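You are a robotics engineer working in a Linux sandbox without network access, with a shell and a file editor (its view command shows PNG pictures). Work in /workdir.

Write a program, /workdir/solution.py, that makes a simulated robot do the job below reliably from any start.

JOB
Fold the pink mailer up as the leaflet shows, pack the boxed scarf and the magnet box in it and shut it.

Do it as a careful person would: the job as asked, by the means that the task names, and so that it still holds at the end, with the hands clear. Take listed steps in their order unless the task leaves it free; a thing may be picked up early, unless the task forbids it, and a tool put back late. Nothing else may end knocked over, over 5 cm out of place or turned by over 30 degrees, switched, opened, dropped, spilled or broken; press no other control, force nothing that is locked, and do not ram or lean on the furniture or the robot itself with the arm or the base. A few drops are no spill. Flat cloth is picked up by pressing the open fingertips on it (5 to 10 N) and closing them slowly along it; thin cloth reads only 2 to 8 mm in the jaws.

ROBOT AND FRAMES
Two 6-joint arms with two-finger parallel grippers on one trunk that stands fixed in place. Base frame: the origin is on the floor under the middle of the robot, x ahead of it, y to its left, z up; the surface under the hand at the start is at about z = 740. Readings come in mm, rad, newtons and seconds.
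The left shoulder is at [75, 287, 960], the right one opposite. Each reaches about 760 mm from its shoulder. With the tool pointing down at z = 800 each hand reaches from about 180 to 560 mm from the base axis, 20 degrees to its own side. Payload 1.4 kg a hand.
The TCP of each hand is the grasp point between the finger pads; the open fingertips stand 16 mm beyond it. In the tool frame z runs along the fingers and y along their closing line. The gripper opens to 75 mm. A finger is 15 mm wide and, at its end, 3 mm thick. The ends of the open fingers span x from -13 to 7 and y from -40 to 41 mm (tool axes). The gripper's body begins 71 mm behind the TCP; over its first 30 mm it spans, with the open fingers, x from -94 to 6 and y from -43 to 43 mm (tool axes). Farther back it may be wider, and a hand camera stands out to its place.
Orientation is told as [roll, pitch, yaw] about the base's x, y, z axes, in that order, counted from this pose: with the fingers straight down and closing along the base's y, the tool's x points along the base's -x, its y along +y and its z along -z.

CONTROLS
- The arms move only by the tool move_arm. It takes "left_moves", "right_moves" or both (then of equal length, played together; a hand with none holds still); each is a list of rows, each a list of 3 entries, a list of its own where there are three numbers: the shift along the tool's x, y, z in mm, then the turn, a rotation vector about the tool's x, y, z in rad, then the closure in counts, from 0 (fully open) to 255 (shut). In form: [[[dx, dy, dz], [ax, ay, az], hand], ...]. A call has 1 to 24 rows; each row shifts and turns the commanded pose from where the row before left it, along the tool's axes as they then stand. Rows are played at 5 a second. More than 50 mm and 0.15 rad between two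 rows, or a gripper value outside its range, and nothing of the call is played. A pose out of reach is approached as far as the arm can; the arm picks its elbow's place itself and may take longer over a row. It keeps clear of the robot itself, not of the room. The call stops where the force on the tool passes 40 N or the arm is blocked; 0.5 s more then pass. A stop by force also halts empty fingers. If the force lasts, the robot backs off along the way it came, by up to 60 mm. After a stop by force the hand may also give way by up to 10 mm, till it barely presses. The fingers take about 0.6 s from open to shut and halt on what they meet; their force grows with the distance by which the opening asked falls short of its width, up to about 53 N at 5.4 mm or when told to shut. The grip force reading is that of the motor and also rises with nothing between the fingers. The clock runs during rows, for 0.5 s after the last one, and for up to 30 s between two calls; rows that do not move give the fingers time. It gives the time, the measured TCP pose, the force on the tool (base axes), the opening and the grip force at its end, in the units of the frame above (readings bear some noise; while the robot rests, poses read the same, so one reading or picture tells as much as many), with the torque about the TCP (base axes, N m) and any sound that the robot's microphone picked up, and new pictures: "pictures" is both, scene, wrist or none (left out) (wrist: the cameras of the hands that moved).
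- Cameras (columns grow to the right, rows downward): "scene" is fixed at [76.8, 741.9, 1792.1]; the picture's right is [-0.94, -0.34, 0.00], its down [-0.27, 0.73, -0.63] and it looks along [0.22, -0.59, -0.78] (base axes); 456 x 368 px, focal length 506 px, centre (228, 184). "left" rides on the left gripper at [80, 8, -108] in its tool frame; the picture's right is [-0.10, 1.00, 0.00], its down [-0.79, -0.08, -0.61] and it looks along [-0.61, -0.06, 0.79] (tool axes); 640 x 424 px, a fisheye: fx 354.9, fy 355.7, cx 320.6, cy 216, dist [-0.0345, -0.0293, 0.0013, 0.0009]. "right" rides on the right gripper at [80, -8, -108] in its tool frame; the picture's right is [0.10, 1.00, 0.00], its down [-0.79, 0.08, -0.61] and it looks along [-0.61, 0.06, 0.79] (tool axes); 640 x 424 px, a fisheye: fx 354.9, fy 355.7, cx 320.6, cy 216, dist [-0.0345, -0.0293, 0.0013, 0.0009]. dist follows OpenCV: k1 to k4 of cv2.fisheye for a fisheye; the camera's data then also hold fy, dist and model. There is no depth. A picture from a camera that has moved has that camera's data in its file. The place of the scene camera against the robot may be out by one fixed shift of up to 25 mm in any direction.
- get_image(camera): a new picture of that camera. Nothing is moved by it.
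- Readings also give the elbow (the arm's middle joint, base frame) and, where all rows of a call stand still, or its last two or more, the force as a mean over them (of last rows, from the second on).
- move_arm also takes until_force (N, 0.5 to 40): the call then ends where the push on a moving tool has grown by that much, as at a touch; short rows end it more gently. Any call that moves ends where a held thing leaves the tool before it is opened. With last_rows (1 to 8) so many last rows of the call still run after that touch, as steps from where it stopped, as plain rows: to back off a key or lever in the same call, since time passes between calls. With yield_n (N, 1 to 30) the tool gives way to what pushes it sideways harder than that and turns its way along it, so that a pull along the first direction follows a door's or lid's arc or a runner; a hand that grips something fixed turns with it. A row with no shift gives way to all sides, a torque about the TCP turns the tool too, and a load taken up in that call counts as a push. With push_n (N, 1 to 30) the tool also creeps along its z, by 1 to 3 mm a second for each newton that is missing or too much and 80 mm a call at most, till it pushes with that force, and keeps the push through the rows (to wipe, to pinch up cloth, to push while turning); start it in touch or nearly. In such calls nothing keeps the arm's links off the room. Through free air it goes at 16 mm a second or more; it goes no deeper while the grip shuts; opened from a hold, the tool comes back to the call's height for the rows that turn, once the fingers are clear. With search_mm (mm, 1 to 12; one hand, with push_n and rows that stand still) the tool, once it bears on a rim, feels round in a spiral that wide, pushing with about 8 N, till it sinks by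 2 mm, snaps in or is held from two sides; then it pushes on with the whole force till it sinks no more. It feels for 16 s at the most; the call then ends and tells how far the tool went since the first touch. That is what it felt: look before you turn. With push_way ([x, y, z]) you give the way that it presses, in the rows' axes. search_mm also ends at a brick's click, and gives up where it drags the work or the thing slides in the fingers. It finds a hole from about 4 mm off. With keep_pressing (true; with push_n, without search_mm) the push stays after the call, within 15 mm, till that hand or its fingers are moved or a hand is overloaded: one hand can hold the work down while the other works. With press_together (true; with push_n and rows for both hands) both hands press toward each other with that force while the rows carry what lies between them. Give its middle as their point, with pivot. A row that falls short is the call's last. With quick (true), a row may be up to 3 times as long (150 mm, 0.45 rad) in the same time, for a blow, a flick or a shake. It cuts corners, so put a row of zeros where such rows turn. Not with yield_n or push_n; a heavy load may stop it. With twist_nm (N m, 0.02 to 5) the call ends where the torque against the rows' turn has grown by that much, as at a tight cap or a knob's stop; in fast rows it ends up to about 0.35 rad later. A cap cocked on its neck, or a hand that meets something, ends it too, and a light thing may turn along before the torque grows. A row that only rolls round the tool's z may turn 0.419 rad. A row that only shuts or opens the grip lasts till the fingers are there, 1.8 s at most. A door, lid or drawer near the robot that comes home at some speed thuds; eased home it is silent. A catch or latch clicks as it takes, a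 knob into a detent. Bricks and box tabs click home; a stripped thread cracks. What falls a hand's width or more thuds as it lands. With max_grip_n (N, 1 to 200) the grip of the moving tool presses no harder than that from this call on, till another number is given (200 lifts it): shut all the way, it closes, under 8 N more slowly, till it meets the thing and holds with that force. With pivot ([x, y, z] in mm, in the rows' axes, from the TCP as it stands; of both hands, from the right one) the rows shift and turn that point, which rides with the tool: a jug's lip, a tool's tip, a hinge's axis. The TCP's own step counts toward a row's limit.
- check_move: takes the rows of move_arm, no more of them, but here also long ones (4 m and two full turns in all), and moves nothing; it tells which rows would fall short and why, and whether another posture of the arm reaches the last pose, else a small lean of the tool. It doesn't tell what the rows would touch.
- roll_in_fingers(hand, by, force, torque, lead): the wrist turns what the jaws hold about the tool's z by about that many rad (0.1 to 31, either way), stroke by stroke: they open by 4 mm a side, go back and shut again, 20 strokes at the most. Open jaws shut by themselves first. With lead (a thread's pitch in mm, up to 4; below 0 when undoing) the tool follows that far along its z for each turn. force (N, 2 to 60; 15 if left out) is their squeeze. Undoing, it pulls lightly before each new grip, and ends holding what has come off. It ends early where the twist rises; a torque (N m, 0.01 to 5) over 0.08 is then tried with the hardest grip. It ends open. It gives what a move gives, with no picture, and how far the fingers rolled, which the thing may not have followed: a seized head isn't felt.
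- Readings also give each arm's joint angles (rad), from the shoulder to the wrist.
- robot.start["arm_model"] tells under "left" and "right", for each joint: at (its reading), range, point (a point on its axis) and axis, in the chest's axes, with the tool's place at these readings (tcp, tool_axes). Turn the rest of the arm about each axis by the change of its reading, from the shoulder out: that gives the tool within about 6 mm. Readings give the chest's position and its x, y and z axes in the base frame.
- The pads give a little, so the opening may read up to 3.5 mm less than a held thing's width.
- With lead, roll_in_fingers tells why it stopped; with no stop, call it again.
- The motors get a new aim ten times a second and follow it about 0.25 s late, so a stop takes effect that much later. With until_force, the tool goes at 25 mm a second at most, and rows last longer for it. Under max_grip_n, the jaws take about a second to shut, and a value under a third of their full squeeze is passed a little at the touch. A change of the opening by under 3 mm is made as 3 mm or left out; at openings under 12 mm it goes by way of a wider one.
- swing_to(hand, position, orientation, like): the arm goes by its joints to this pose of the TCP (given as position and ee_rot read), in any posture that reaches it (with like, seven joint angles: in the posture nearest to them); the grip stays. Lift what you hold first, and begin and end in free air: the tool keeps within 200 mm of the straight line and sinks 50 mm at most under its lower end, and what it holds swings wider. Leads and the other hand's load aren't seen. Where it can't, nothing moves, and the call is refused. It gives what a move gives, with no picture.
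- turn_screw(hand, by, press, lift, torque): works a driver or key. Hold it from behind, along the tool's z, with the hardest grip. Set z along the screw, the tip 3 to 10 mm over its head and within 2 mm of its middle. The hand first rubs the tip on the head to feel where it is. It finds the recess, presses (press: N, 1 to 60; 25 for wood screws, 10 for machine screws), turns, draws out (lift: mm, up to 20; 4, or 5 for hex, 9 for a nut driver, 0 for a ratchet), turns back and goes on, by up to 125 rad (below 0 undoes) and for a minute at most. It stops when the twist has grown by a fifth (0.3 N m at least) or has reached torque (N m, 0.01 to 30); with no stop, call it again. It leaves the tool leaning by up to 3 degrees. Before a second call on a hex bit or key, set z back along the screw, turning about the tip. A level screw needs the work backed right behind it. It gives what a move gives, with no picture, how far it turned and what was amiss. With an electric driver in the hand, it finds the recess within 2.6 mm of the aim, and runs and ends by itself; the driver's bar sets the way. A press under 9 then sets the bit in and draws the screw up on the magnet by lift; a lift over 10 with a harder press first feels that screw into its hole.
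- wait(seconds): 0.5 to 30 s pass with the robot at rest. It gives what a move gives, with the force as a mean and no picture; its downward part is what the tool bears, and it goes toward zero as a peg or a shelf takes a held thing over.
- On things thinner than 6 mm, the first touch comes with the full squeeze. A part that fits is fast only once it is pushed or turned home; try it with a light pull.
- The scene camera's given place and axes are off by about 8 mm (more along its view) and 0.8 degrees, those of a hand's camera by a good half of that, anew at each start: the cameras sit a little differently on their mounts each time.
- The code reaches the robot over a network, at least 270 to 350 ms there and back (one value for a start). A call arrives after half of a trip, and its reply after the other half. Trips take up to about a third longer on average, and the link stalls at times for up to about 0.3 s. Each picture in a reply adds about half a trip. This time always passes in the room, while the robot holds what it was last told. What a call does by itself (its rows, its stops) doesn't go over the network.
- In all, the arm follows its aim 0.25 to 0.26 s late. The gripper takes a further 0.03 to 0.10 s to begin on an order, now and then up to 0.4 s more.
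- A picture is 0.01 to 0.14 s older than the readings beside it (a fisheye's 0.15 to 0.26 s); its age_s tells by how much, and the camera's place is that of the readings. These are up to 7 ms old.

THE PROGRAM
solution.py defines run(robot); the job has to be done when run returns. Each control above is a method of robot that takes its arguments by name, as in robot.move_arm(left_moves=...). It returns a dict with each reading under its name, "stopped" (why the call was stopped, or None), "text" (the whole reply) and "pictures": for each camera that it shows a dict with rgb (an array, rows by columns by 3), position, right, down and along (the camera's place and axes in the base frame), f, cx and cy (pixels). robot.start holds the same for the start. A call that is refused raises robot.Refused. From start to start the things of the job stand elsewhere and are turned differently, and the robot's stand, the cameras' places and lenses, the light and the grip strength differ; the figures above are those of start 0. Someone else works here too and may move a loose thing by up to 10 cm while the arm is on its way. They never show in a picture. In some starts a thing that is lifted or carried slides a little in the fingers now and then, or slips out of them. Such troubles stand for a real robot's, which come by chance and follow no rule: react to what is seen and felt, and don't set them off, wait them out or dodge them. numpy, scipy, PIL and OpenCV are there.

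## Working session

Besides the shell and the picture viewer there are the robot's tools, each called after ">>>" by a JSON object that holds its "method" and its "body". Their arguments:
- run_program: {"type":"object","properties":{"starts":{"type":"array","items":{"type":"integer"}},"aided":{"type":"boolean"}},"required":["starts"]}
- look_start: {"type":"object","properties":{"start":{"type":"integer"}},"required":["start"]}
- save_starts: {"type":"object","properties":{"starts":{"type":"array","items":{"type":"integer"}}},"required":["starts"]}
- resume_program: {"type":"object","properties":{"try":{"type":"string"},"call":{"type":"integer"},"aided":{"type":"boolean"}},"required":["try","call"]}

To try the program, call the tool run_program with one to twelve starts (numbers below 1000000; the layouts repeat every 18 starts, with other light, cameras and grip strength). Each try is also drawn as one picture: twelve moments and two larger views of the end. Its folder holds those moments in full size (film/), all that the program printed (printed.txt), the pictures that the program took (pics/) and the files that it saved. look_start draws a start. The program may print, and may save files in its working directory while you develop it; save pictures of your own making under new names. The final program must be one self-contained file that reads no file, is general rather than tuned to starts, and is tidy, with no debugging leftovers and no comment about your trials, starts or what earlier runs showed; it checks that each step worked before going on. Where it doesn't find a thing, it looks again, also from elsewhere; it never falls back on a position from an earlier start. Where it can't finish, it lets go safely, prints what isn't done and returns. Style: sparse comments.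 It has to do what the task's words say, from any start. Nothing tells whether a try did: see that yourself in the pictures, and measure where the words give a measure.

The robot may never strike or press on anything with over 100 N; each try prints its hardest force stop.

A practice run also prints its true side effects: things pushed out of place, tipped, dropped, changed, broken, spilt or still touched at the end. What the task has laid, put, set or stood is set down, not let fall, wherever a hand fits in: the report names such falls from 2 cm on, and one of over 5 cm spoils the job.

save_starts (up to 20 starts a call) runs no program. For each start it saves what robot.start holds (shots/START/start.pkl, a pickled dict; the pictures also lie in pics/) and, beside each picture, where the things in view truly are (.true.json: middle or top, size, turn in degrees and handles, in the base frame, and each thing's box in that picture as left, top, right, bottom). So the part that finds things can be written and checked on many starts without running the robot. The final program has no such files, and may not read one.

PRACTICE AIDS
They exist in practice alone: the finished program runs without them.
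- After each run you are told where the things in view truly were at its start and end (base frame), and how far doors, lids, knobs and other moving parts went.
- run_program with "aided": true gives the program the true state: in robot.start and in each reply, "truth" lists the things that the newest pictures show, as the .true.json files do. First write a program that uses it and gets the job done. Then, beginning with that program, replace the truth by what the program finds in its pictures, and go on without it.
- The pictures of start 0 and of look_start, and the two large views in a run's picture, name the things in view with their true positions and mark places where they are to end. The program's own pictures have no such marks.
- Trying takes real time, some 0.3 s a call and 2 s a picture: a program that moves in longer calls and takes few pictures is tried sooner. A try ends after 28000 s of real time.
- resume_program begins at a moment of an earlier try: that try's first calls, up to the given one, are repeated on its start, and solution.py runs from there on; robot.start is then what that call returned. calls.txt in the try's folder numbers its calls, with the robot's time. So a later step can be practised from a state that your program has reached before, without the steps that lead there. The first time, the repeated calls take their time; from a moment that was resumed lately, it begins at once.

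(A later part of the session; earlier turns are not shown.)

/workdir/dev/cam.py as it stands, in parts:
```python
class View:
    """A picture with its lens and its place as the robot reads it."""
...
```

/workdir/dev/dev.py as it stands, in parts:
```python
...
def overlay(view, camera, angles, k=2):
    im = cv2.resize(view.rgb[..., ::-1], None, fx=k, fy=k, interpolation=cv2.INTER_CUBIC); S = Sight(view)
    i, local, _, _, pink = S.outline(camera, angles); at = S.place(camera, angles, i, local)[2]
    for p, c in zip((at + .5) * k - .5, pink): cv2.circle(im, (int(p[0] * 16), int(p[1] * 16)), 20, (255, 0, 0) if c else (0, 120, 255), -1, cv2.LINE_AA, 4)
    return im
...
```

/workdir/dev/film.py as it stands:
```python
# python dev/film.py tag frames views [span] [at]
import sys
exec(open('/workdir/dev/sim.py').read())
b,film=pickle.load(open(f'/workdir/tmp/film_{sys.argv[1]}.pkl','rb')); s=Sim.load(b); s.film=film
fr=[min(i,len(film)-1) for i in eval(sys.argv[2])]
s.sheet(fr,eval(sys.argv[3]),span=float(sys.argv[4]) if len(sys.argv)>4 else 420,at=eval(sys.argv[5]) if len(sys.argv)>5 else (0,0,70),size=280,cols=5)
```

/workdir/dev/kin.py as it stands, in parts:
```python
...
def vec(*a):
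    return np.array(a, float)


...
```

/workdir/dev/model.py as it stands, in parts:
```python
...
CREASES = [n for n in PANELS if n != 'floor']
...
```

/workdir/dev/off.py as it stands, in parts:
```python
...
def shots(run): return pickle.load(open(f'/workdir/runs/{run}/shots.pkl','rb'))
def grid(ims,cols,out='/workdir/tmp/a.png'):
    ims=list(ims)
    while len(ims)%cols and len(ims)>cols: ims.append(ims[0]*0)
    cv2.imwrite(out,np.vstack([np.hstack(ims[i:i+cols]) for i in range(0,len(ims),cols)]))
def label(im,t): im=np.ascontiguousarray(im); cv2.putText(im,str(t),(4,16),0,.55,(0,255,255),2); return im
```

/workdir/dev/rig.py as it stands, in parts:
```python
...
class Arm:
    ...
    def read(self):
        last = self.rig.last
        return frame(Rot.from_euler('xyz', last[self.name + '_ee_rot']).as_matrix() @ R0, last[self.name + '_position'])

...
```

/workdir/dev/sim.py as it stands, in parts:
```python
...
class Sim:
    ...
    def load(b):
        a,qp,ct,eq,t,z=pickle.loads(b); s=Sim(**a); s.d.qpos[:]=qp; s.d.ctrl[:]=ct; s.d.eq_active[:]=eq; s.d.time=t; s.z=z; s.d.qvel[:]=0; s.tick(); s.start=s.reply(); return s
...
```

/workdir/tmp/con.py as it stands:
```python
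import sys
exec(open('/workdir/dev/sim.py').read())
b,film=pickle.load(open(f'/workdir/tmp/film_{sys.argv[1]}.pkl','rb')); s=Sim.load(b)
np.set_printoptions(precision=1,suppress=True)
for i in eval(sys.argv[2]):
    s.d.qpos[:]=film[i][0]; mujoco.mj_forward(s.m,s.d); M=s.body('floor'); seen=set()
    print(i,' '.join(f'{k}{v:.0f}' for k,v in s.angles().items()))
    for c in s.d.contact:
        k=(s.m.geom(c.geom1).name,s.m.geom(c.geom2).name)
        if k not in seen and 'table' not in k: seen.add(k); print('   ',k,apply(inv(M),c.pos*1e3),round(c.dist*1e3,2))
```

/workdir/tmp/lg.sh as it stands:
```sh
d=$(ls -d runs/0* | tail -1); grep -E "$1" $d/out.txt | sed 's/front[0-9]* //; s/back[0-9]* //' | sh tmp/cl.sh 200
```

```bash
cd /workdir && ls runs | tail -8; grep -n "^ROLL" -A5 runs/036_start0/solution.py; grep -n "def hold_floor" -A3 runs/036_start0/solution.py; sed -n 312,345p dev/job.py; python tmp/con.py b "[1336,1340,1343,1346,1348,1349,1350,1351,1353]"; python dev/film.py b "[1336,1340,1343,1346,1348,1349,1350,1351,1353,1356]" "[(180,-10),(90,-89)]" 260 "(0,30,60)"
```

```text
034_start9
035_start9
036_start0
036_start10
036_start13
036_start2
036_start7
036_start9
791:ROLL = [(-13, 199, 7, 27, 38, 0), (-11, 192, 20, 29, 38, 0), (-6, 181, 41, 33, 38, 0), (0, 163, 63, 38, 38, 14),
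792-        (6, 141, 79, 43, 36, 40), (11, 119, 89, 46, 34, 64), (15, 96, 94, 48, 32, 64), (16, 76, 91, 48, 32, 64),
793-        (16, 62, 83, 48, 32, 64), (16, 53, 71, 48, 30, 64), (16, 50, 57, 47, 24, 62), (16, 53, 44, 46, 16, 54),
794-        (16, 59, 32, 45, 12, 42), (16, 62, 23, 45, 6, 36), (16, 66, 19, 45, 0, 30), (16, 71, 19, 45, 0, 22),
795-        (16, 75, 20, 45, 0, 17), (16, 79, 20, 45, 0, 13)]
796-ITEMS = {'boxed scarf': (120, 54, 18), 'magnet box': (72, 46, 16)}
993:    def hold_floor(self, arm):
994-        self.hold(arm, -14, 51, 9, 23, 91)
995-
996-    def sweep_ear(self, arm, end):
        arm.go(pose((0, 200, 140), 5, 30, 170), shifted(at(first), (0, 55, 35)), at(first), opening=0, still=1)
        arm.go(*[at(a) for a in span(first, 97, 6)], step=10, still=1)
        self.note(arm, 'nudged', False)
        arm.go(*[at(a) for a in span(97, 68, 6)], shifted(at(68), (0, 55, 35)), step=15)
        arm.expect(**{WALL[end]: (87, 6)})

    def fold_ears(self, arm, upright=0, square=85):
        """Get one side's ears in at right angles, and the front and back walls at least this upright."""
        swept = []
        for tries in range(12):
            self.inspect(arm)
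            ears = [end for end in EAR if arm.angle(EAR[end]) < square - swept.count(end)]
            walls = [end for end in ears[:1] or WALL if self.angles[WALL[end]] < (76 if ears else upright) - tries / 2]
            if walls:
                self.nudge(arm, walls[0])
            elif ears:
                lightly = arm.angle(EAR[ears[0]]) > 60 and ears[0] not in swept
                self.sweep_ear(arm, ears[0], 135 if lightly else 160)
                swept.append(ears[0])
            else:
                return
        raise Trouble('the ears would not stay folded in')

    def lift_side(self, arm):
        for preload in (21, 25, 21, 29, 25, 0):
            if 2 * arm.angle('outer') + arm.angle('top') + arm.angle('inner') > 6:
                return
            if preload:
                self.pry(arm, -6, 214.7, SIDE_LIFT, 22, preload, 56, outer=(0, 2), top=(9, 7), inner=(0, 2))
        raise Trouble('a side would not lift off the table')

    def roll_side(self, arm):
        """One finger raises the side and rolls it over the ears while the other comes to back the outer wall."""
        def roll(rows, step=10):
1336 front90 back91 lid3 tuck-1 fearL92 bearL88 outerL45 topL32 innerL16 wingL1 fearR88 bearR92 outerR0 topR-0 innerR-0 wingR-32
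    ('floor', 'right_fing-1_0') [-10.3 -49.9   2.7] -0.02
    ('wingL', 'innerL') [ 48.3 128.7 109.4] -0.01
    ('innerL', 'left_fing-1_0') [-15.6 132.9  82. ] -0.03
1340 front90 back91 lid4 tuck-1 fearL91 bearL88 outerL49 topL29 innerL12 wingL1 fearR87 bearR91 outerR0 topR0 innerR-0 wingR-32
    ('floor', 'right_fing-1_0') [-12.  -46.1   2.7] -0.02
    ('wingL', 'innerL') [ 48.5 128.7 108.9] -0.02
    ('bearL', 'outerL') [ 8.8 88.2  3.6] -0.0
    ('innerL', 'left_fing-1_0') [-17.5 131.2  85.9] -0.04
1343 front89 back90 lid3 tuck-0 fearL90 bearL87 outerL52 topL26 innerL9 wingL3 fearR87 bearR90 outerR0 topR0 innerR-0 wingR-32
    ('floor', 'right_fing-1_0') [-14.6 -39.8   2.7] -0.02
    ('wingL', 'innerL') [ 48.6 128.6 108.9] -0.01
    ('innerL', 'left_fing-1_0') [-16.2 129.9  85.4] -0.02
1346 front89 back88 lid3 tuck-0 fearL90 bearL89 outerL84 topL24 innerL11 wingL1 fearR86 bearR90 outerR0 topR0 innerR-0 wingR-32
    ('floor', 'right_fing-1_0') [-15.2 -38.4   2.7] -0.02
    ('innerL', 'left_fing-1_0') [-15.5  85.6  84.9] -0.03
1348 front89 back88 lid3 tuck-0 fearL90 bearL90 outerL90 topL38 innerL14 wingL1 fearR86 bearR90 outerR0 topR0 innerR-0 wingR-32
    ('floor', 'right_fing-1_0') [-15.2 -38.3   2.7] -0.02
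    ('fearL', 'outerL') [-55.   86.6  59.8] -0.01
    ('bearL', 'outerL') [55.3 86.6 60.1] -0.0
    ('innerL', 'left_fing-1_0') [-10.1  77.   75.1] -0.02
1349 front89 back88 lid3 tuck-0 fearL90 bearL90 outerL90 topL53 innerL4 wingL1 fearR86 bearR90 outerR0 topR0 innerR-0 wingR-32
    ('floor', 'right_fing-1_0') [-15.6 -37.9   2.7] -0.03
    ('fearL', 'outerL') [-55.   86.6  59.8] -0.01
    ('bearL', 'outerL') [55.3 86.6 60.1] -0.0
    ('innerL', 'left_fing-1_0') [-10.   75.2  73.2] -0.06
    ('innerL', 'right_fing1_2') [-44.5  32.8  97.7] -0.03
    ('innerL', 'right_fing-1_2') [-44.5  32.8  97.7] -0.03
1350 front89 back88 lid3 tuck-0 fearL90 bearL90 outerL90 topL80 innerL14 wingL1 fearR86 bearR90 outerR0 topR0 innerR-0 wingR-32
    ('floor', 'right_fing-1_0') [-15.7 -37.8   2.7] -0.02
    ('fearL', 'outerL') [-55.1  86.6  59.8] -0.0
    ('bearL', 'outerL') [54.1 86.7  4.3] -0.0
    ('innerL', 'left_fing-1_0') [-9.9 73.3 64.7] -0.02
1351 front89 back88 lid3 tuck-0 fearL90 bearL90 outerL90 topL104 innerL14 wingL1 fearR86 bearR90 outerR0 topR0 innerR-0 wingR-32
    ('floor', 'right_fing-1_0') [-15.7 -37.8   2.7] -0.02
    ('innerL', 'left_fing-1_0') [-9.4 72.9 58.1] -0.02
1353 front89 back88 lid3 tuck-0 fearL90 bearL90 outerL89 topL106 innerL48 wingL1 fearR86 bearR90 outerR0 topR0 innerR-0 wingR-32
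    ('floor', 'right_fing-1_0') [-15.7 -37.8   2.7] -0.02
    ('bearL', 'outerL') [ 8.9 86.7  6. ] -0.0
    ('bearL', 'topL') [51.2 84.  60. ] -0.05
    ('innerL', 'left_fing-1_0') [-3.4 71.5 43. ] -0.03
```

```bash
cd /workdir && for d in runs/036_start*; do echo $d; grep -E "===| roll |pried|latched|eased|Trouble" $d/out.txt | sed -n '/s_front/,$p' | sed 's/\.0\b//g; s/ F \[[^]]*\]//; s/ g [0-9.]*//' | cut -c1-230; done | head -120
```

```text
runs/036_start0
=== s_front call 118 t 209 fearL21 front47 bearR-16 back80 bearL-9
=== s_fover call 137 t 255 fearR-22 fearL-7 front90 bearR-15 back70 bearL-8
=== s_ears1 call 176 t 343 fearR-22 fearL87 front78 bearR-15 back78 bearL90
=== s_ears2 call 206 t 408 fearR80 fearL87 front76 bearR81 back74 bearL90
=== s_nudge call 220 t 441 fearR80 fearL87 front90 bearR81 back90 bearL90
 228 r pried tip [  3.4 146.1  82.7] o 55.8 fearR80 fearL87 outerR15 topR38 front90 innerR14 bearR81 back90 bearL90 M [408, -84] 5 tilt 0
 235 r roll tip [ 14.9 108.7  69.4] o 64.3 fearR80 fearL87 outerR20 topR79 front87 innerR6 bearR81 back87 bearL90 M [410, -82] 6 tilt 0
 236 r roll tip [23.2 84.8 22.7] o 30.1 fearR97 fearL87 topR153 front87 innerR8 bearR97 back87 bearL90 M [410, -82] 6 tilt 0
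 237 r roll tip [29.6 81.2 28.4] o 13.4 fearR96 fearL87 topR153 front86 innerR7 bearR95 back81 bearL90 M [410, -82] 6 tilt 0
 242 r eased 16 53.6 tip [34.4 80.3 13. ] o 12.9 fearR97 fearL87 topR116 front91 innerR61 bearR96 back86 bearL90 M [410, -83] 6 tilt 0
 246 r eased 19 55.2 tip [36.6 78.4 13.4] o 12.1 fearR90 fearL87 topR98 front92 innerR79 bearR90 back85 bearL90 M [411, -83] 6 tilt 0
 250 r eased 22 56.8 tip [37.  79.1 14.3] o 12.3 fearR90 fearL87 topR98 front92 innerR78 bearR90 back85 bearL90 M [411, -83] 6 tilt 0
 254 r eased 22 57.4 tip [39.1 78.5 15.6] o 12.2 fearR90 fearL87 topR99 front93 innerR77 bearR90 back85 bearL90 M [411, -84] 6 tilt 0
    raise Trouble('a side did not latch')
<run_path>.Trouble: a side did not latch
runs/036_start10
=== s_front call 115 t 190 fearL20 bearL-7 bearR-15 front46 back80 wingL-18
=== s_fover call 134 t 235 fearR-23 fearL-10 bearL-7 bearR-15 front90 back80 wingL-18
=== s_ears1 call 164 t 298 fearR-23 fearL82 bearL89 bearR-15 front80 back75 wingL-18
=== s_ears2 call 200 t 379 fearR94 fearL82 bearL89 bearR89 front79 back70 wingL-18
=== s_nudge call 214 t 412 fearR94 fearL82 bearL89 bearR89 front90 back89 wingL-18
 222 r pried tip [  2.5 145.8  83.3] o 55.7 innerR14 fearR94 topR38 outerR16 fearL82 bearL89 bearR89 front90 back89 wingL-18 M [424, -140] 5 tilt 0
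 229 r roll tip [ 15.1 100.7  75.3] o 64.3 innerR6 fearR94 topR35 outerR86 fearL82 bearL89 bearR89 front90 back89 wingL-18 M [425, -140] 5 tilt 0
 230 r roll tip [21.6 74.5 25.2] o 30.4 innerR53 fearR93 topR99 outerR90 fearL82 bearL89 bearR90 front90 back89 wingL-18 M [425, -140] 5 tilt 0
 231 r roll tip [21.9 79.6 25.7] o 18.4 innerR84 fearR90 topR82 outerR90 fearL82 bearL89 bearR90 front90 back89 wingL-18 M [425, -140] 6 tilt 0
 236 r eased 16 51.6 tip [24.1 83.8 17.6] o 13 innerR91 fearR90 topR90 outerR90 fearL74 bearL89 bearR90 front90 back89 wingL-18 M [427, -140] 6 tilt 0
=== s_side1 call 241 t 464 innerR90 fearR90 topR91 outerR90 fearL67 bearL89 bearR90 front90 back89 wingL-18
 252 l pried tip [  5.  132.1  92.1] o 56 innerR90 fearR90 topR91 outerR90 fearL67 bearL89 bearR90 front90 back89 wingL-18 M [430, -140] 6 tilt 3
 262 l pried tip [  2.2 134.2  90.7] o 56 innerR90 fearR90 topR91 outerR90 fearL67 bearL89 bearR90 front90 back89 wingL-18 M [431, -140] 6 tilt 3
 272 l pried tip [  2.  136.4  92.3] o 56 innerR90 fearR90 topR91 outerR90 fearL67 bearL89 bearR90 front90 back89 wingL-18 M [431, -140] 6 tilt 3
 282 l pried tip [  2.7 128.6  91.1] o 56 innerR90 fearR90 topR91 outerR90 fearL67 bearL89 bearR90 front90 back89 wingL-18 M [432, -140] 6 tilt 3
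    raise Trouble('a side would not lift off the table')
<run_path>.Trouble: a side would not lift off the table
runs/036_start13
=== s_front call 144 t 239 fearR20 bearL-15 bearR-9 front46 back80 wingR-20
=== s_fover call 163 t 284 fearL-23 fearR-7 bearL-15 bearR-9 front90 back78 wingR-21
=== s_ears1 call 194 t 350 fearL-23 fearR83 bearL-15 bearR87 front77 back73 wingR-20
=== s_ears2 call 232 t 435 fearL74 fearR83 bearL78 bearR87 front82 back77 wingR-20
=== s_nudge call 246 t 467 fearL74 fearR83 bearL78 bearR87 front90 back89 wingR-20
 254 l pried tip [  4.5 139.8  91.1] o 55.9 fearL74 fearR83 bearL78 bearR87 front90 back89 wingR-20 M [408, 15] 2 tilt 0
 264 l pried tip [  5.4 134.8  86.8] o 55.9 innerL-2 fearL74 topL2 fearR83 bearL78 bearR87 front90 back89 wingR-20 M [409, 15] 2 tilt 0
 274 l pried tip [  2.1 145.8  86.1] o 56.2 innerL14 fearL74 outerL17 topL34 fearR83 bearL78 bearR87 front88 back89 wingR-20 M [409, 15] 2 tilt 0
 281 l roll tip [ 15.6 112.5  71.6] o 64.3 innerL4 fearL74 outerL12 topL70 fearR83 bearL78 bearR87 front85 back87 wingR-20 M [411, 14] 1 tilt 0
 282 l roll tip [24.9 79.7 27.4] o 30.2 innerL8 fearL91 topL149 fearR83 bearL91 bearR87 front85 back86 wingR-20 M [411, 14] 1 tilt 0
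 283 l roll tip [29.3 76.2 32.7] o 15.4 innerL4 fearL91 topL153 fearR83 bearL91 bearR87 front85 back86 wingR-20 M [412, 14] 1 tilt 0
 288 l eased 16 52 tip [33.8 73.  28.6] o 13.7 innerL9 fearL96 topL151 fearR83 bearL95 bearR87 front85 back85 wingR-20 M [413, 15] 1 tilt 0
 292 l eased 19 52.9 tip [33.1 74.  15.2] o 13.2 innerL68 fearL95 topL110 fearR83 bearL95 bearR87 front85 back92 wingR-20 M [413, 16] 1 tilt 0
 296 l eased 22 55.8 tip [39.  70.4  9.7] o 12.7 innerL83 fearL90 topL99 fearR83 bearL91 bearR87 front91 back84 wingR-20 M [413, 17] 1 tilt 0
 300 l eased 22 56 tip [40.4 70.6  8. ] o 12.5 innerL85 fearL90 topL98 fearR83 bearL86 bearR87 front91 back78 wingR-20 M [413, 18] 2 tilt 0
    raise Trouble('a side did not latch')
<run_path>.Trouble: a side did not latch
runs/036_start2
=== s_front call 97 t 165 fearL20 front47 bearL-9 bearR-16 back81
=== s_fover call 116 t 209 fearR-25 fearL-7 front90 bearL-9 bearR-16 back72
=== s_ears1 call 154 t 294 fearR-25 fearL80 front84 bearL79 bearR-16 back77
=== s_ears2 call 185 t 359 fearR83 fearL80 front78 bearL79 bearR81 back76
=== s_nudge call 199 t 391 fearR83 fearL80 front91 bearL79 bearR81 back90
 207 r pried tip [  1.7 146.   82. ] o 55.6 fearR83 fearL80 outerR15 topR38 innerR15 front91 bearL79 bearR81 back90 M [425, -37] 6 tilt 0
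 214 r roll tip [ 17.3 104.   75.5] o 64.4 fearR86 fearL80 outerR63 topR67 innerR11 front88 bearL79 bearR85 back85 M [427, -35] 7 tilt 0
 215 r roll tip [49.5 61.7 52. ] o 34.6 fearR90 fearL60 outerR90 topR56 innerR59 front87 bearL79 bearR127 back92 lid-6 wingR5 M [442, -31] 15 tilt 0
 216 r roll tip [37.8 76.2 36.8] o 14.8 fearR90 fearL61 outerR90 topR71 innerR102 front87 bearL79 bearR90 back90 lid-6 M [442, -31] 15 tilt 0
 222 r eased 16 52.7 tip [30.  78.2 18.2] o 13.9 fearR90 fearL64 outerR90 topR66 innerR113 front84 bearL79 bearR90 back90 lid-6 M [443, -31] 13 tilt 0
 226 r eased 19 54.3 tip [31.3 77.8 14.2] o 11.7 fearR90 fearL60 outerR90 topR60 innerR119 front86 bearL79 bearR90 back90 lid-6 M [443, -32] 13 tilt 0
 230 r eased 22 55 tip [30.  79.1 15.1] o 11.3 fearR90 fearL64 outerR90 topR60 innerR119 front86 bearL79 bearR90 back90 lid-6 M [443, -32] 13 tilt 1
 234 r eased 22 55 tip [30.7 78.9 15.9] o 11.3 fearR90 fearL63 outerR90 topR60 innerR119 front86 bearL79 bearR90 back89 lid-6 M [444, -32] 13 tilt 1
    raise Trouble('a side did not latch')
<run_path>.Trouble: a side did not latch
runs/036_start7
=== s_front call 113 t 196 fearL20 bearR-14 front46 bearL-6 back81 wingL-13
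=== s_fover call 132 t 240 fearL-9 fearR-22 bearR-14 front90 bearL-6 back79 wingL-14
=== s_ears1 call 178 t 343 fearL81 fearR-22 bearR-14 front83 bearL83 back78 wingL-3
=== s_ears2 call 207 t 405 fearL81 fearR88 bearR85 front77 bearL83 back72 wingL-3
=== s_nudge call 221 t 438 fearL81 fearR88 bearR85 front90 bearL83 back89 wingL-3
 229 r pried tip [  2.5 146.1  82.8] o 55.7 fearL81 innerR14 topR37 outerR17 fearR88 bearR85 front90 bearL83 back89 wingL-3 M [417, -136] -1 tilt 0
 236 r roll tip [ 16.9 101.5  76.8] o 64.2 fearL81 innerR7 topR44 outerR79 fearR89 bearR88 front90 bearL83 back88 wingL-3 M [419, -135] 0 tilt 0
 237 r roll tip [24.5 72.2 27.2] o 30.2 fearL81 innerR50 topR99 outerR90 fearR90 bearR90 front90 bearL83 back88 wingL-3 M [419, -135] 0 tilt 0
 238 r roll tip [25.  78.  27.2] o 17.1 fearL81 innerR87 topR79 outerR90 fearR90 bearR90 front90 bearL83 back88 wingL-3 M [420, -135] 0 tilt 0
 244 r eased 16 50.6 tip [20.7 83.5 15.6] o 13.1 fearL76 innerR91 topR89 outerR90 fearR90 bearR90 front90 bearL83 back88 wingL-3 M [421, -136] 0 tilt 0
=== s_side1 call 249 t 493 fearL76 innerR92 topR89 outerR90 fearR90 bearR90 front89 bearL83 back88 wingL-3
 260 l pried tip [  1.9 136.3  87.6] o 56 fearL76 innerR92 topR89 outerR90 fearR90 bearR90 front89 bearL83 back88 wingL-3 M [424, -137] -1 tilt 1
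 270 l pried tip [  2.1 135.3  87.9] o 56 fearL76 innerR92 topR89 outerR90 fearR90 bearR90 front89 bearL83 back88 wingL-3 M [425, -138] -1 tilt 1
 280 l pried tip [  2.3 138.6  89.1] o 56 fearL76 innerR92 topR89 outerR90 fearR90 bearR90 front89 bearL83 back88 wingL-3 M [425, -138] -1 tilt 1
 290 l pried tip [  1.1 130.7  89. ] o 56 fearL76 innerR92 topR89 outerR90 fearR90 bearR90 front89 bearL83 back88 wingL-4 M [425, -138] -1 tilt 1
    raise Trouble('a side would not lift off the table')
<run_path>.Trouble: a side would not lift off the table
runs/036_start9
=== s_front call 99 t 169 fearR20 front46 bearL-15 bearR-10 back81
=== s_fover call 117 t 212 fearL-22 fearR-7 front90 bearL-14 bearR-10 back69
=== s_ears1 call 155 t 297 fearL-22 fearR86 front80 bearL-14 bearR79 back74
=== s_ears2 call 193 t 381 fearL84 fearR86 front82 bearL86 bearR79 back70
=== s_nudge call 207 t 414 fearL84 fearR83 front91 bearL86 bearR79 back89
 215 l pried tip [  4.1 146.6  83.1] o 55.8 fearL84 fearR81 outerL16 topL36 front90 innerL14 bearL86 bearR79 back89 M [424, 80] -9 tilt 0
 222 l roll tip [ 18.2 103.2  75.5] o 64.3 fearL89 fearR80 outerL83 topL36 front88 innerL5 bearL89 bearR79 back89 M [425, 80] -10 tilt 0
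 223 l roll tip [24.2 66.5 26.2] o 29.9 fearL89 fearR80 outerL89 topL98 front88 innerL59 bearL89 bearR79 back89 M [425, 80] -10 tilt 0
 224 l roll tip [25.8 71.5 27. ] o 12.9 fearL90 fearR78 outerL90 topL70 front88 innerL105 bearL90 bearR79 back89 M [426, 80] -10 tilt 0
 229 l eased 16 51.2 tip [30.4 70.2 17.7] o 13.3 fearL90 fearR75 outerL90 topL70 front88 innerL109 bearL90 bearR79 back89 M [426, 80] -10 tilt 0
 234 l eased 19 52 tip [30.7 71.8 19.3] o 12.9 fearL90 fearR70 outerL90 topL88 front88 innerL92 bearL90 bearR79 back88 M [427, 81] -10 tilt 0
=== s_side1 call 239 t 476 fearL90 fearR66 outerL90 topL89 front88 innerL92 bearL90 bearR79 back88
 250 r pried tip [  4.1 138.2  83.4] o 56.4 fearL90 fearR69 outerL90 topL89 front88 outerR-2 innerL91 bearL90 bearR79 back88 M [432, 81] -10 tilt 1
 260 r pried tip [  4.2 135.5  82.6] o 56.4 fearL90 fearR69 outerL90 topL90 front88 topR9 innerL91 innerR-2 bearL90 bearR79 back88 M [434, 86] -9 tilt 1
 267 r roll tip [ 18.2 109.9  83.7] o 64.3 fearL90 fearR69 outerL90 topL90 front88 outerR13 topR71 innerL90 innerR17 bearL90 bearR79 back88 M [437, 91] -8 tilt 1
 268 r roll tip [24.1 78.5 42.8] o 29.9 fearL90 fearR77 outerL90 topL90 front88 topR58 innerL90 innerR4 bearL90 bearR80 back88 M [435, 89] -9 tilt 1
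 269 r roll tip [22.2 86.3 38.6] o 13.3 fearL90 fearR77 outerL90 topL90 front88 topR58 innerL90 innerR4 bearL90 bearR80 back88 M [435, 89] -9 tilt 1
 274 r eased 16 51.3 tip [26.9 80.8 12.6] o 12.6 fearL90 fearR86 outerL90 topL90 front88 topR58 innerL90 innerR4 bearL90 bearR90 back89 M [435, 88] -10 tilt 1
 278 r eased 19 52.6 tip [28.5 79.8 13.6] o 12.9 fearL90 fearR87 outerL90 topL90 front88 topR58 innerL90 innerR4 bearL90 bearR90 back89 M [435, 88] -9 tilt 1
 282 r eased 22 53.5 tip [29.7 79.6 14.6] o 12.9 fearL90 fearR87 outerL90 topL90 front88 topR58 innerL90 innerR4 bearL90 bearR91 back89 M [435, 88] -9 tilt 1
 286 r eased 22 53.8 tip [30.6 79.8 14.7] o 12.9 fearL90 fearR88 outerL90 topL90 front88 topR58 innerL90 innerR4 bearL90 bearR91 back89 M [435, 88] -9 tilt 1
    raise Trouble('a side did not latch')
<run_path>.Trouble: a side did not latch
```

```bash
cd /workdir && for d in runs/02[5-9]* runs/03*; do grep -E "===" $d/out.txt 2>/dev/null | tail -2 | head -1 | sed "s|^|$d |" | cut -c1-200; done; grep -h "===" runs/0[23]*/out.txt | grep -o "wing[LR]-*[0-9]*" | sed 's/wing.//' | sort -n | uniq -c | tr '\n' ' '
```

```text
runs/025_start0 === s_front call 133 t 234 fearL25 front29 bearR-14 back79 bearL-8 wingL-13
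runs/025_start1 === s_side2 call 301 t 570 fearR90 front89 outerR90 topR80 innerR100 fearL90 bearR90 back89 outerL90 topL80 innerL100 bearL90 wingR-17
runs/025_start10 === s_nudge call 243 t 452 fearR92 fearL83 bearL88 bearR93 front90 back89 wingL-17
runs/025_start13 === s_ears2 call 202 t 389 fearL77 fearR85 bearL92 bearR85 front81 back72 wingR-26
runs/025_start16 === s_nudge call 245 t 458 fearR82 front90 fearL92 bearR84 back88 bearL88 wingL-20
runs/025_start2 === s_ears1 call 149 t 278 fearR-22 fearL82 front85 bearL77 bearR-15 back78 wingL-17
runs/025_start7 === s_nudge call 237 t 460 fearL90 fearR89 bearR86 front90 bearL87 back89 wingL-16
runs/025_start9 === s_ears2 call 182 t 358 fearL78 fearR94 front80 bearL78 bearR83 back75 wingR-21
runs/026_start10 === s_side2 call 297 t 548 innerR99 fearR90 topR81 outerR90 outerL90 topL80 fearL90 innerL100 bearL90 bearR90 front89 back88 wingL-17
runs/027_start9 === s_side1 call 245 t 471 fearL90 fearR84 outerL90 topL73 front84 outerR3 innerL108 bearL90 bearR83 back83 wingR-21
runs/028_start9 === s_side1 call 225 t 439 fearL90 fearR70 outerL90 topL68 front89 innerL112 bearL90 bearR83 back83 wingR-21
runs/029_start9 === s_side1 call 238 t 467 fearL90 fearR84 outerL90 topL77 front84 innerL103 bearL90 bearR83 back83 wingR-21
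runs/030_start10 === s_side2 call 295 t 546 innerR99 fearR90 topR81 outerR90 outerL90 topL80 fearL90 innerL100 bearL90 bearR90 front89 back88 wingL-17
runs/031_start9 === s_side1 call 223 t 438 fearL89 fearR89 outerL90 topL73 front84 innerL99 bearL89 bearR83 back82 wingR-21
runs/032_start9 === s_side1 call 223 t 439 fearL90 fearR79 outerL90 topL81 front87 innerL99 bearL90 bearR83 back87 wingR-21
runs/034_start9 === s_side1 call 229 t 454 fearL90 fearR67 outerL90 topL86 front87 innerL95 bearL90 bearR83 back88 wingR-21
runs/035_start9 === s_side1 call 222 t 441 fearL90 fearR92 outerL90 topL88 front88 innerL92 bearL90 bearR83 back88 wingR-21
runs/036_start0 === s_ears2 call 206 t 408 fearR80 fearL87 front76 bearR81 back74 bearL90
runs/036_start10 === s_nudge call 214 t 412 fearR94 fearL82 bearL89 bearR89 front90 back89 wingL-18
runs/036_start13 === s_ears2 call 232 t 435 fearL74 fearR83 bearL78 bearR87 front82 back77 wingR-20
runs/036_start2 === s_ears2 call 185 t 359 fearR83 fearL80 front78 bearL79 bearR81 back76
runs/036_start7 === s_nudge call 221 t 438 fearL81 fearR88 bearR85 front90 bearL83 back89 wingL-3
runs/036_start9 === s_nudge call 207 t 414 fearL84 fearR83 front91 bearL86 bearR79 back89
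      7 -26       4 -22      14 -21      14 -20       8 -19       8 -18      26 -17       9 -16       3 -15       1 -14       7 -13       4 -12       4 -3       1 3       1 4       1 5       2 6      20 7       2 8       3 20 
```

```bash
cd /workdir && sed -n '/s_ears2/,/s_side1/p' tmp/a.txt | cut -c1-220 | sed 's/ F \[[^]]*\]//; s/ g [0-9.]*//' | head -50
```

```text
=== s_ears2 call 173 t 297 front91 back91 lid3 fearL90 bearL89 wingL-30 fearR91 bearR90
   hits l_f0:floor=27@962 r_f0:fearR=10@780 r_f1:bearR=2@861 r_f0:bearR=6@882 r_f0:front=8@931 r_f0:wingR=2@983
   frame 1006
 175 r look  tip [  1.1 188.4 121. ] moved [ 0.5  0.9 -0.4] front91 back91 lid3 fearL90 bearL89 wingL-30 fearR91 bearR90 M [ 395. -144.] -2 tilt 0 
 177 r look  tip [  4.7 200.6  29.6] moved [ 0.6 -0.2 -0.2] front90 back91 lid3 fearL90 bearL89 wingL-30 fearR91 bearR90 M [ 395. -144.] -2 tilt 0 
 181 f1031 r down tip [  1.5 195.    6.2] o 55.8 front90 back91 lid3 fearL90 bearL89 wingL-30 fearR91 bearR90 M [ 395. -144.] -2 tilt 0
 182 f1037 r preloaded tip [  1.9 187.3   3.4] o 56.3 front90 back91 lid3 fearL90 bearL89 wingL-30 fearR91 bearR90 M [ 395. -144.] -2 tilt 0
 183 f1061 r pried tip [  1.8 146.4  83.1] o 56.0 front90 back91 lid3 fearL90 bearL89 wingL-29 fearR91 bearR90 outerR17 topR32 innerR21 M [ 395. -144.] -2 tilt 0
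 185 r look  tip [ -0.8 204.1  91.7] moved [-2.3 -0.2  0.1] front90 back91 lid3 fearL90 bearL89 wingL-29 fearR91 bearR90 outerR4 topR11 innerR5 M [ 395. -144.] -2 tilt 0 
 187 r look  tip [-11.7 234.2  15.4] moved [ 2.1 -0.   0.2] front90 back91 lid3 fearL90 bearL89 wingL-29 fearR91 bearR90 outerR4 topR11 innerR5 M [ 395. -144.] -2 tilt 0 
 190 f1090 r roll tip [-11.3 170.8  55.6] o 14.0 front90 back91 lid3 fearL90 bearL89 wingL-29 fearR91 bearR90 outerR24 topR25 innerR15 M [ 395. -144.] -2 tilt 0
 191 r look  tip [-10.7 171.1  56.3] moved [0.6 0.3 0.7] front90 back91 lid3 fearL90 bearL89 wingL-29 fearR91 bearR90 outerR25 topR25 innerR15 M [ 395. -144.] -2 tilt 0 
 192 f1112 r roll tip [20.5 69.  24.6] o 30.1 front89 back86 lid2 fearL89 bearL88 wingL-29 fearR90 bearR90 outerR88 topR101 innerR66 M [ 404. -131.] 1 tilt 0
 193 f1116 r roll tip [19.6 69.  23.5] o 13.2 front89 back86 lid2 fearL89 bearL88 wingL-29 fearR90 bearR90 outerR88 topR102 innerR76 M [ 403. -132.] 1 tilt 0
 194 f1122 r landed 47.1 tip [20.2 68.4 17.6] o 13.3 front89 back86 lid2 fearL89 bearL88 wingL-29 fearR90 bearR90 outerR88 topR102 innerR76 M [ 403. -132.] 1 tilt 0
   ! 196 heard: click, click
 196 f1131 r pinched tip [21.2 69.7 16.6] o 10.7 front89 back86 lid2 fearL89 bearL88 wingL-29 fearR90 bearR90 outerR88 topR90 innerR90 M [ 403. -134.] 1 tilt 0
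 198 f1140 r eased 16 49.7 tip [21.3 70.2 16.6] o 12.9 front89 back86 lid2 fearL89 bearL88 wingL-29 fearR90 bearR90 outerR89 topR90 innerR90 M [ 403. -135.] 1 tilt 0
 204 f1160 r latched tip [21.  72.1 16.3] o 10.4 front89 back86 lid2 fearL89 bearL88 wingL-29 fearR90 bearR90 outerR88 topR90 innerR90 M [ 403. -136.] 1 tilt 0
=== s_side1 call 205 t 343 front89 back86 lid2 fearL89 bearL88 wingL-29 fearR90 bearR90 outerR88 topR90 innerR90
```

```bash
cd /workdir && grep -E "wing[LR][0-9]" runs/0[23]*/out.txt | awk -F: '!s[$1]++' | sed 's/ F \[[^]]*\]//; s/ g [0-9.]*//' | cut -c1-260; echo; grep -hE "lid-?[0-9]" runs/02[5-9]*/out.txt runs/03*/out.txt | grep -o "lid-*[0-9]*" | sort | uniq -c
```

```text
runs/020_start0/out.txt: 53 l turn 97 tip [ 53.5 109.7  40. ] o 2.0 outerR3 back96 bearL-16 wingL2 M [411.0, -87.0] 6 tilt 2
runs/020_start1/out.txt: 156 r nudged tip [ 59.9 111.2 124.9] o 0.0 fearR85 front77 fearL-21 bearR-6 back83 bearL-12 wingR26 tuck16 M [416.0, 29.0] -5 tilt 0
runs/020_start13/out.txt: 202 l nudged tip [ 52.9 111.7 102.8] o 0.0 fearL83 fearR84 bearL-15 bearR85 front84 back86 wingL15 wingR-21 M [407.0, 10.0] 0 tilt 0
runs/020_start2/out.txt: 54 l turn 97 tip [ 50.4 111.2  37.6] o 2.0 bearL-18 bearR-25 back93 wingL5 M [408.0, -41.0] 5 tilt 3
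runs/020_start7/out.txt: 139 l nudged tip [ 67.3 110.1 118.7] o 0.0 fearL86 fearR-19 bearR-11 front79 bearL-8 back81 wingL22 tuck24 M [426.0, -132.0] -2 tilt 0
runs/020_start9/out.txt: 145 r nudged tip [ 66.5 108.  117.5] o 0.0 fearL-20 fearR85 front80 bearL-12 bearR-8 back82 wingR28 tuck12 M [418.0, 78.0] -6 tilt 0
runs/021_start1/out.txt: 218 l look 120/155 tip [  9.4 194.2  19.4] moved [3.  2.  1.5] fearR85 front90 fearL86 bearR84 back85 bearL98 wingR7 tuck32 M [422.0, 31.0] -7 tilt 0
runs/022_start1/out.txt: 218 l look 97/132 tip [  9.1 194.6  19.4] moved [3.  2.  1.4] fearR85 front90 fearL86 bearR84 back85 bearL98 wingR7 tuck32 M [422.0, 31.0] -7 tilt 0
runs/023_start1/out.txt: 218 l look 100/134 tip [  9.4 194.2  19.4] moved [3.  2.1 1.5] fearR85 front90 fearL86 bearR84 back85 bearL98 wingR7 tuck32 M [422.0, 31.0] -7 tilt 0
runs/024_start1/out.txt: 218 l look 100/134 tip [  9.4 194.2  19.4] moved [3.  2.1 1.5] fearR85 front90 fearL86 bearR84 back85 bearL98 wingR7 tuck32 M [422.0, 31.0] -7 tilt 0
runs/025_start1/out.txt: 220 l nudged tip [ 48.7 114.2 117.5] o 0.0 fearR81 front80 fearL89 bearR84 back93 bearL-16 wingL10 wingR-17 M [424.0, 15.0] -2 tilt 0
runs/025_start10/out.txt: 215 r nudged tip [ 48.1 112.8 119.7] o 0.0 fearR92 fearL83 bearL88 bearR-14 front78 back92 wingL-17 wingR12 M [431.0, -134.0] -3 tilt 0
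runs/025_start13/out.txt: 187 l nudged tip [ 45.9 115.4 117.1] o 0.0 fearL77 fearR85 bearL-15 bearR85 front81 back92 wingL4 wingR-26 M [434.0, 26.0] -3 tilt 0
runs/025_start16/out.txt: 217 r nudged tip [ 44.5 115.9 121.1] o 0.0 fearR82 front78 fearL92 bearR-13 back92 bearL88 wingR5 wingL-20 lid2 M [406.0, -77.0] 4 tilt 0
runs/025_start7/out.txt: 209 r nudged tip [ 48.3 112.8 117.6] o 0.0 fearL90 fearR90 bearR-14 front78 bearL87 back92 wingL-16 wingR9 M [427.0, -132.0] -3 tilt 0
runs/025_start9/out.txt: 167 l nudged tip [ 46.4 115.  121.4] o 0.0 fearL78 fearR94 front80 bearL-14 bearR83 back93 wingR-21 lid2 wingL3 M [426.0, 76.0] -2 tilt 0
runs/036_start0/out.txt: 56 l turn 97 tip [ 57.2 109.6  40.7] o 2.1 outerR3 front2 back94 bearL-19 wingL6 M [420.0, -92.0] 9 tilt 4
runs/036_start10/out.txt: 186 r nudged tip [ 46.4 111.5 118.4] o 0.0 fearR94 fearL82 bearL89 bearR-15 front79 back92 wingL-18 wingR8 lid5 M [422.0, -138.0] 5 tilt 0
runs/036_start13/out.txt: 241 l nudged tip [ 46.3 116.6 119.9] o 0.0 fearL74 fearR83 bearL78 bearR87 front90 back92 wingL3 wingR-20 M [408.0, 15.0] 2 tilt 0
runs/036_start2/out.txt: 53 l turn 97 tip [ 53.2 110.5  44.2] o 2.0 bearL-16 back93 wingL4 M [411.0, -38.0] 4 tilt 4
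runs/036_start7/out.txt: 164 l nudged tip [ 50.6 110.8 118.1] o 0.0 fearL81 fearR-22 bearR-14 front83 bearL16 back92 wingL3 M [413.0, -134.0] -2 tilt 0
runs/036_start9/out.txt: 140 r nudged tip [ 49.5 111.3 117.6] o 0.0 fearL-22 fearR86 front80 bearL-14 bearR-10 back92 wingR9 M [418.0, 78.0] -8 tilt 0

      1 lid
     13 lid-16
      3 lid-17
      3 lid-37
     15 lid-6
     10 lid2
      3 lid3
      1 lid4
      3 lid5
      1 lid6
```

```bash
cd /workdir && for d in runs/02[1-9]* runs/03[0-5]*; do grep -E " roll " $d/out.txt 2>/dev/null | head -4 | sed "s|^|${d#runs/} |; s/ F \[[^]]*\]//; s/ g [0-9.]*//; s/front[0-9]* //; s/back[0-9]* //; s/wing[LR]-*[0-9]* //g; s/ M .*//" | cut -c1-170; done | head -70; grep -n "^ROLL" -A4 runs/025_start1/solution.py
```

```text
021_start1  234 l roll tip [-11.1 144.9  69.4] o 63.7 fearR85 fearL86 bearR84 outerL55 topL38 innerL9 bearL98 tuck32
021_start1  236 l roll tip [-13.3 100.8  73.2] o 63.7 fearR85 fearL89 bearR84 outerL89 topL29 innerL5 bearL98 tuck32
021_start1  238 l roll tip [-12.7  77.3  55.6] o 63.7 fearR85 fearL90 bearR84 outerL90 topL71 innerL10 bearL98 tuck32
021_start1  240 l roll tip [-9.  67.9 39.2] o 53.9 fearR85 fearL90 bearR84 outerL90 topL86 innerL28 bearL98 tuck32
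022_start1  234 l roll tip [-9.4 67.4 40.1] o 53.9 fearR85 fearL90 bearR84 outerL90 topL86 innerL27 bearL99 tuck32
022_start1  236 l roll tip [-5.9 73.4 10.5] o 30.4 fearR85 fearL89 bearR84 outerL89 topL95 innerL65 bearL99 tuck32
023_start1  234 l roll tip [-9.5 72.6 38.1] o 54.4 fearR85 fearL86 bearR84 topL2 bearL98 tuck32
023_start1  236 l roll tip [-3.6 73.1 11.6] o 29.5 fearR85 fearL86 bearR84 topL2 bearL98 tuck32
023_start1  290 r roll tip [-11.9  74.5  40.7] o 54.6 fearR85 fearL69 bearR84 topL2 bearL95 tuck32
023_start1  292 r roll tip [-2.6 71.9 16.7] o 29.6 fearR85 fearL69 bearR84 topL2 bearL95 tuck32
024_start1  234 l roll tip [-8.  65.6 40.7] o 54.0 fearR85 fearL90 bearR84 outerL90 topL86 innerL25 bearL99 tuck32
024_start1  236 l roll tip [-6.2 74.2 10.8] o 28.0 fearR85 fearL89 bearR84 outerL89 topL94 innerL64 bearL99 tuck32
024_start1  291 r roll tip [-4.1 63.3 46.7] o 54.5 fearR90 outerR90 topR92 innerR18 fearL90 bearR89 outerL90 topL85 innerL94 bearL90 lid-15 tuck55
024_start1  293 r roll tip [-1.3 66.9 16.4] o 30.5 fearR90 outerR89 topR92 innerR67 fearL90 bearR89 outerL90 topL85 innerL94 bearL90 lid-15 tuck55
025_start1  264 l roll tip [-17.2 101.3  72.1] o 64.4 fearR81 fearL90 bearR84 outerL90 topL27 innerL5 bearL90
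025_start1  266 l roll tip [-7.3 74.4 14.7] o 28.3 fearR81 fearL90 bearR84 outerL90 topL99 innerL60 bearL90
025_start1  291 r roll tip [-11.8 103.3  75.7] o 64.3 fearR89 outerR85 topR33 innerR6 fearL90 bearR89 outerL90 topL80 innerL100 bearL90
025_start1  293 r roll tip [-2.4 72.2 14.4] o 29.9 fearR89 outerR89 topR98 innerR62 fearL90 bearR89 outerL90 topL80 innerL100 bearL90
025_start10  259 r roll tip [-15.3  99.1  75.1] o 64.2 innerR7 fearR92 topR33 outerR88 fearL83 bearL88 bearR93
025_start10  261 r roll tip [-7.6 77.2 14.1] o 28.6 innerR61 fearR92 topR99 outerR90 fearL83 bearL88 bearR92
025_start10  288 l roll tip [-10.8  99.5  77.8] o 63.7 innerR99 fearR90 topR81 outerR90 outerL84 topL36 fearL89 innerL7 bearL89 bearR90
025_start10  290 l roll tip [-3.6 71.  16.6] o 30.4 innerR99 fearR90 topR81 outerR90 outerL89 topL98 fearL89 innerL61 bearL89 bearR90
025_start13  232 l roll tip [-12.8  99.8  74.7] o 63.6 innerL5 fearL89 outerL88 topL30 fearR85 bearL92 bearR85
025_start13  234 l roll tip [-5.1 65.5 11.5] o 30.0 innerL78 fearL89 outerL89 topL87 fearR85 bearL89 bearR85
025_start16  281 r roll tip [-14.1 100.7  74.4] o 64.3 fearR89 outerR84 topR37 fearL92 innerR7 bearR89 bearL88
025_start16  283 r roll tip [-9.1 68.9 13.9] o 30.0 fearR90 outerR90 topR98 fearL92 innerR61 bearR90 bearL88
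025_start16  308 l roll tip [-13.   98.6  78.3] o 64.5 fearR90 outerR90 topR81 fearL91 innerR99 outerL83 bearR90 topL34 innerL7 bearL89
025_start16  310 l roll tip [-6.6 67.7 16.9] o 28.6 fearR90 outerR90 topR81 fearL90 innerR99 outerL90 bearR90 topL99 innerL60 bearL90
025_start7  253 r roll tip [-15.5 100.5  74.4] o 64.4 fearL90 innerR7 topR35 outerR85 fearR89 bearR89 bearL87
025_start7  255 r roll tip [-9.3 74.2 13.3] o 29.8 fearL90 innerR60 topR98 outerR89 fearR89 bearR89 bearL87
025_start7  280 l roll tip [ -9.2 100.2  78.3] o 64.0 fearL88 innerR99 topR81 outerR90 fearR90 topL50 innerL9 outerL74 bearR90 bearL88
025_start7  282 l roll tip [-0.6 69.3 16.3] o 30.6 fearL89 innerR99 topR81 outerR90 fearR90 topL98 innerL62 outerL89 bearR90 bearL89
025_start9  212 l roll tip [-13.9 103.6  73.7] o 64.3 fearL89 fearR94 outerL87 topL24 innerL5 bearL89 bearR83
025_start9  214 l roll tip [-7.9 70.8 15.4] o 30.3 fearL89 fearR94 outerL89 topL84 innerL83 bearL89 bearR83
026_start10  288 l roll tip [-11.2  99.9  77.3] o 63.8 innerR99 fearR90 topR81 outerR90 outerL84 topL36 fearL89 innerL7 bearL89 bearR90
026_start10  290 l roll tip [-2.6 70.3 16.1] o 29.8 innerR99 fearR90 topR81 outerR90 outerL90 topL99 fearL90 innerL59 bearL90 bearR90
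027_start9  212 l roll tip [-12.9 104.7  73.1] o 64.3 fearL89 fearR94 outerL88 topL20 innerL4 bearL89 bearR83
027_start9  214 l roll tip [-8.2 70.6 14.1] o 30.3 fearL89 fearR94 outerL89 topL84 innerL82 bearL89 bearR83
028_start9  212 l roll tip [-12.8 103.2  74.4] o 64.3 fearL89 fearR94 outerL88 topL24 innerL5 bearL89 bearR83
028_start9  214 l roll tip [-6.9 72.1 14.9] o 30.3 fearL89 fearR94 outerL89 topL81 innerL88 bearL89 bearR83
029_start9  212 l roll tip [-13.2 104.   73.4] o 64.3 fearL89 fearR94 outerL87 topL24 innerL5 bearL89 bearR83
029_start9  214 l roll tip [-7.9 71.5 15.2] o 30.3 fearL89 fearR94 outerL89 topL82 innerL85 bearL89 bearR83
030_start10  288 l roll tip [-10.2 100.4  76.9] o 63.8 innerR99 fearR90 topR81 outerR90 outerL90 topL24 fearL90 innerL5 bearL90 bearR90
030_start10  290 l roll tip [-1.9 70.5 16.5] o 29.8 innerR99 fearR90 topR81 outerR90 outerL90 topL99 fearL90 innerL59 bearL90 bearR90
031_start9  212 l roll tip [ 23.3 105.3  74.5] o 64.3 fearL89 fearR94 outerL85 topL27 innerL4 bearL88 bearR83
031_start9  214 l roll tip [31.6 70.7 33.1] o 30.3 fearL89 fearR94 outerL89 topL80 innerL83 bearL89 bearR83
032_start9  212 l roll tip [  8.3 104.   74.4] o 64.3 fearL87 fearR94 outerL79 topL44 innerL7 bearL87 bearR83
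032_start9  214 l roll tip [14.4 70.9 27. ] o 30.3 fearL89 fearR94 outerL89 topL84 innerL82 bearL89 bearR83
033_start9  211 l roll tip [-13.1 103.4  73.8] o 64.3 fearL89 fearR94 outerL88 topL22 innerL5 bearL89 bearR83
033_start9  213 l roll tip [-7.4 70.4 15.2] o 30.3 fearL89 fearR94 outerL89 topL84 innerL82 bearL89 bearR83
034_start9  212 l roll tip [ 23.7 105.1  75.1] o 63.9 fearL87 fearR94 outerL76 topL48 innerL6 bearL86 bearR83
034_start9  214 l roll tip [31.3 70.9 28.3] o 29.9 fearL90 fearR94 outerL90 topL83 innerL83 bearL89 bearR83
035_start9  211 l roll tip [ 16.7 104.5  74.8] o 63.9 fearL88 fearR94 outerL82 topL37 innerL5 bearL88 bearR83
035_start9  212 l roll tip [23.7 71.5 27.4] o 30.3 fearL90 fearR94 outerL90 topL82 innerL85 bearL90 bearR83
035_start9  213 l roll tip [23.9 72.8 28.2] o 13.3 fearL89 fearR93 outerL89 topL72 innerL101 bearL89 bearR83
777:ROLL = [(-13, 199, 7, 27, 38, 0), (-13, 192, 20, 27, 38, 0), (-13, 181, 41, 27, 38, 0), (-13, 163, 63, 27, 38, 14),
778-        (-13, 141, 79, 27, 36, 40), (-13, 119, 89, 27, 34, 64), (-13, 96, 94, 27, 32, 64), (-13, 76, 91, 27, 32, 64),
779-        (-13, 62, 83, 27, 32, 64), (-13, 53, 71, 27, 30, 64), (-13, 50, 57, 27, 24, 62), (-13, 53, 44, 27, 16, 54),
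780-        (-13, 60, 32, 27, 12, 42), (-9, 62, 21, 30, 6, 36), (-6, 65, 13, 31, 0, 30)]
781-PINCH = [(-6, 70, 15, 31, 0, 22), (-6, 75, 18, 31, 0, 14), (-6, 80, 22, 31, 0, 8)]
```

```bash
cd /workdir && cat dev/off.py; cat tmp/ev2.py | head -50; cat > tmp/q.py <<'E'
import pickle,glob
for f in sorted(glob.glob('/workdir/runs/0[23]*/shots.pkl')):
    try: S=pickle.load(open(f,'rb'))
    except Exception as e: continue
    r=[(z['n'],z['arm'][0],round(z['truth'].get('outer'+z['arm'][0].upper(),0)),round(z['truth'].get('top'+z['arm'][0].upper(),0))) for z in S if z.get('note')=='roll']
    if r: print(f.split('/')[-2],r)
E
python tmp/q.py
```

```text
# offline: load the program's parts without the replica
for _f in ('kin','cam','model','eye','rig','job','dev'): exec(compile(open(f'/workdir/dev/{_f}.py').read(),_f,'exec'))
def shots(run): return pickle.load(open(f'/workdir/runs/{run}/shots.pkl','rb'))
def grid(ims,cols,out='/workdir/tmp/a.png'):
    ims=list(ims)
    while len(ims)%cols and len(ims)>cols: ims.append(ims[0]*0)
    cv2.imwrite(out,np.vstack([np.hstack(ims[i:i+cols]) for i in range(0,len(ims),cols)]))
def label(im,t): im=np.ascontiguousarray(im); cv2.putText(im,str(t),(4,16),0,.55,(0,255,255),2); return im
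exec(open('/workdir/dev/off.py').read())
import collections
R=pickle.load(open('tmp/ev.pkl','rb')); seen=set()
for q in R:
    bad=[]
    for n in CREASES:
        e=abs(q['A'][n]-q['T'][n]); key=(q['run'],n)
        if e>max(5,1.5*q['Sg'][n]):
            if key not in seen: bad.append(f"{n}{q['A'][n]:.0f}/{q['T'][n]:.0f}~{q['Sg'][n]:.0f}")
            seen.add(key)
        else: seen.discard(key)
    if bad: print(q['run'][1:].replace('start',''),q['k'],q['s'],q['by'].split('/')[-1],*bad,end=' | ')
print()
for by,names in (('s_nudge/nudge',('fear','bear','front','back')),('roll_side/pry',('top','outer')),('pry_ear/pry',('fear','bear')),('s_side1/roll_side',('fear','bear','top'))):
    for n in names:
        e=np.array([q['A'][m]-q['T'][m] for q in R if q['by']==by for m in [n if n in PANELS else n+q['s']]]); print(by,n,len(e),e.mean().round(1),e.std().round(1),e.min().round(),e.max().round())
print(np.percentile([q['r']['hits'].sum()/q['r']['shown'].sum() for q in R],[0,2,10,50,90])*100)
021_start1 [(234, 'l', 55, 38), (236, 'l', 89, 29), (238, 'l', 90, 71), (240, 'l', 90, 86), (242, 'l', 89, 95), (244, 'l', 89, 95)]
022_start1 [(234, 'l', 90, 86), (236, 'l', 89, 95)]
023_start1 [(234, 'l', 0, 2), (236, 'l', 0, 2), (290, 'r', 1, -1), (292, 'r', 1, -1)]
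024_start1 [(234, 'l', 90, 86), (236, 'l', 89, 94), (291, 'r', 90, 92), (293, 'r', 89, 92)]
025_start1 [(264, 'l', 90, 27), (266, 'l', 90, 99), (291, 'r', 85, 33), (293, 'r', 89, 98)]
025_start10 [(259, 'r', 88, 33), (261, 'r', 90, 99), (288, 'l', 84, 36), (290, 'l', 89, 98)]
025_start13 [(232, 'l', 88, 30), (234, 'l', 89, 87)]
025_start16 [(281, 'r', 84, 37), (283, 'r', 90, 98), (308, 'l', 83, 34), (310, 'l', 90, 99)]
025_start7 [(253, 'r', 85, 35), (255, 'r', 89, 98), (280, 'l', 74, 50), (282, 'l', 89, 98)]
025_start9 [(212, 'l', 87, 24), (214, 'l', 89, 84)]
026_start10 [(288, 'l', 84, 36), (290, 'l', 90, 99)]
027_start9 [(212, 'l', 88, 20), (214, 'l', 89, 84)]
028_start9 [(212, 'l', 88, 24), (214, 'l', 89, 81)]
029_start9 [(212, 'l', 87, 24), (214, 'l', 89, 82)]
030_start10 [(288, 'l', 90, 24), (290, 'l', 90, 99)]
031_start9 [(212, 'l', 85, 27), (214, 'l', 89, 80)]
032_start9 [(212, 'l', 79, 44), (214, 'l', 89, 84)]
033_start9 [(211, 'l', 88, 22), (213, 'l', 89, 84)]
034_start9 [(212, 'l', 76, 48), (214, 'l', 90, 83)]
```

```bash
cd /workdir && cat > tmp/q.py <<'E'
exec(open('/workdir/dev/off.py').read())
ims=[]
for run,n in (('021_start1',234),('025_start1',264),('025_start7',280),('032_start9',212),('023_start1',234),('025_start10',288)):
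    z=[z for z in shots(run) if z['n']==n and z.get('note')=='roll'][0]
    v=View(z['pic']); A=vec(*[z['truth'].get(c,0) for c in CREASES])
    ims.append(label(cv2.resize(overlay(v,z['camera'],A),None,fx=.5,fy=.5,interpolation=cv2.INTER_AREA),run))
grid(ims,2)
E
python tmp/q.py
```

```text
(no output)
```

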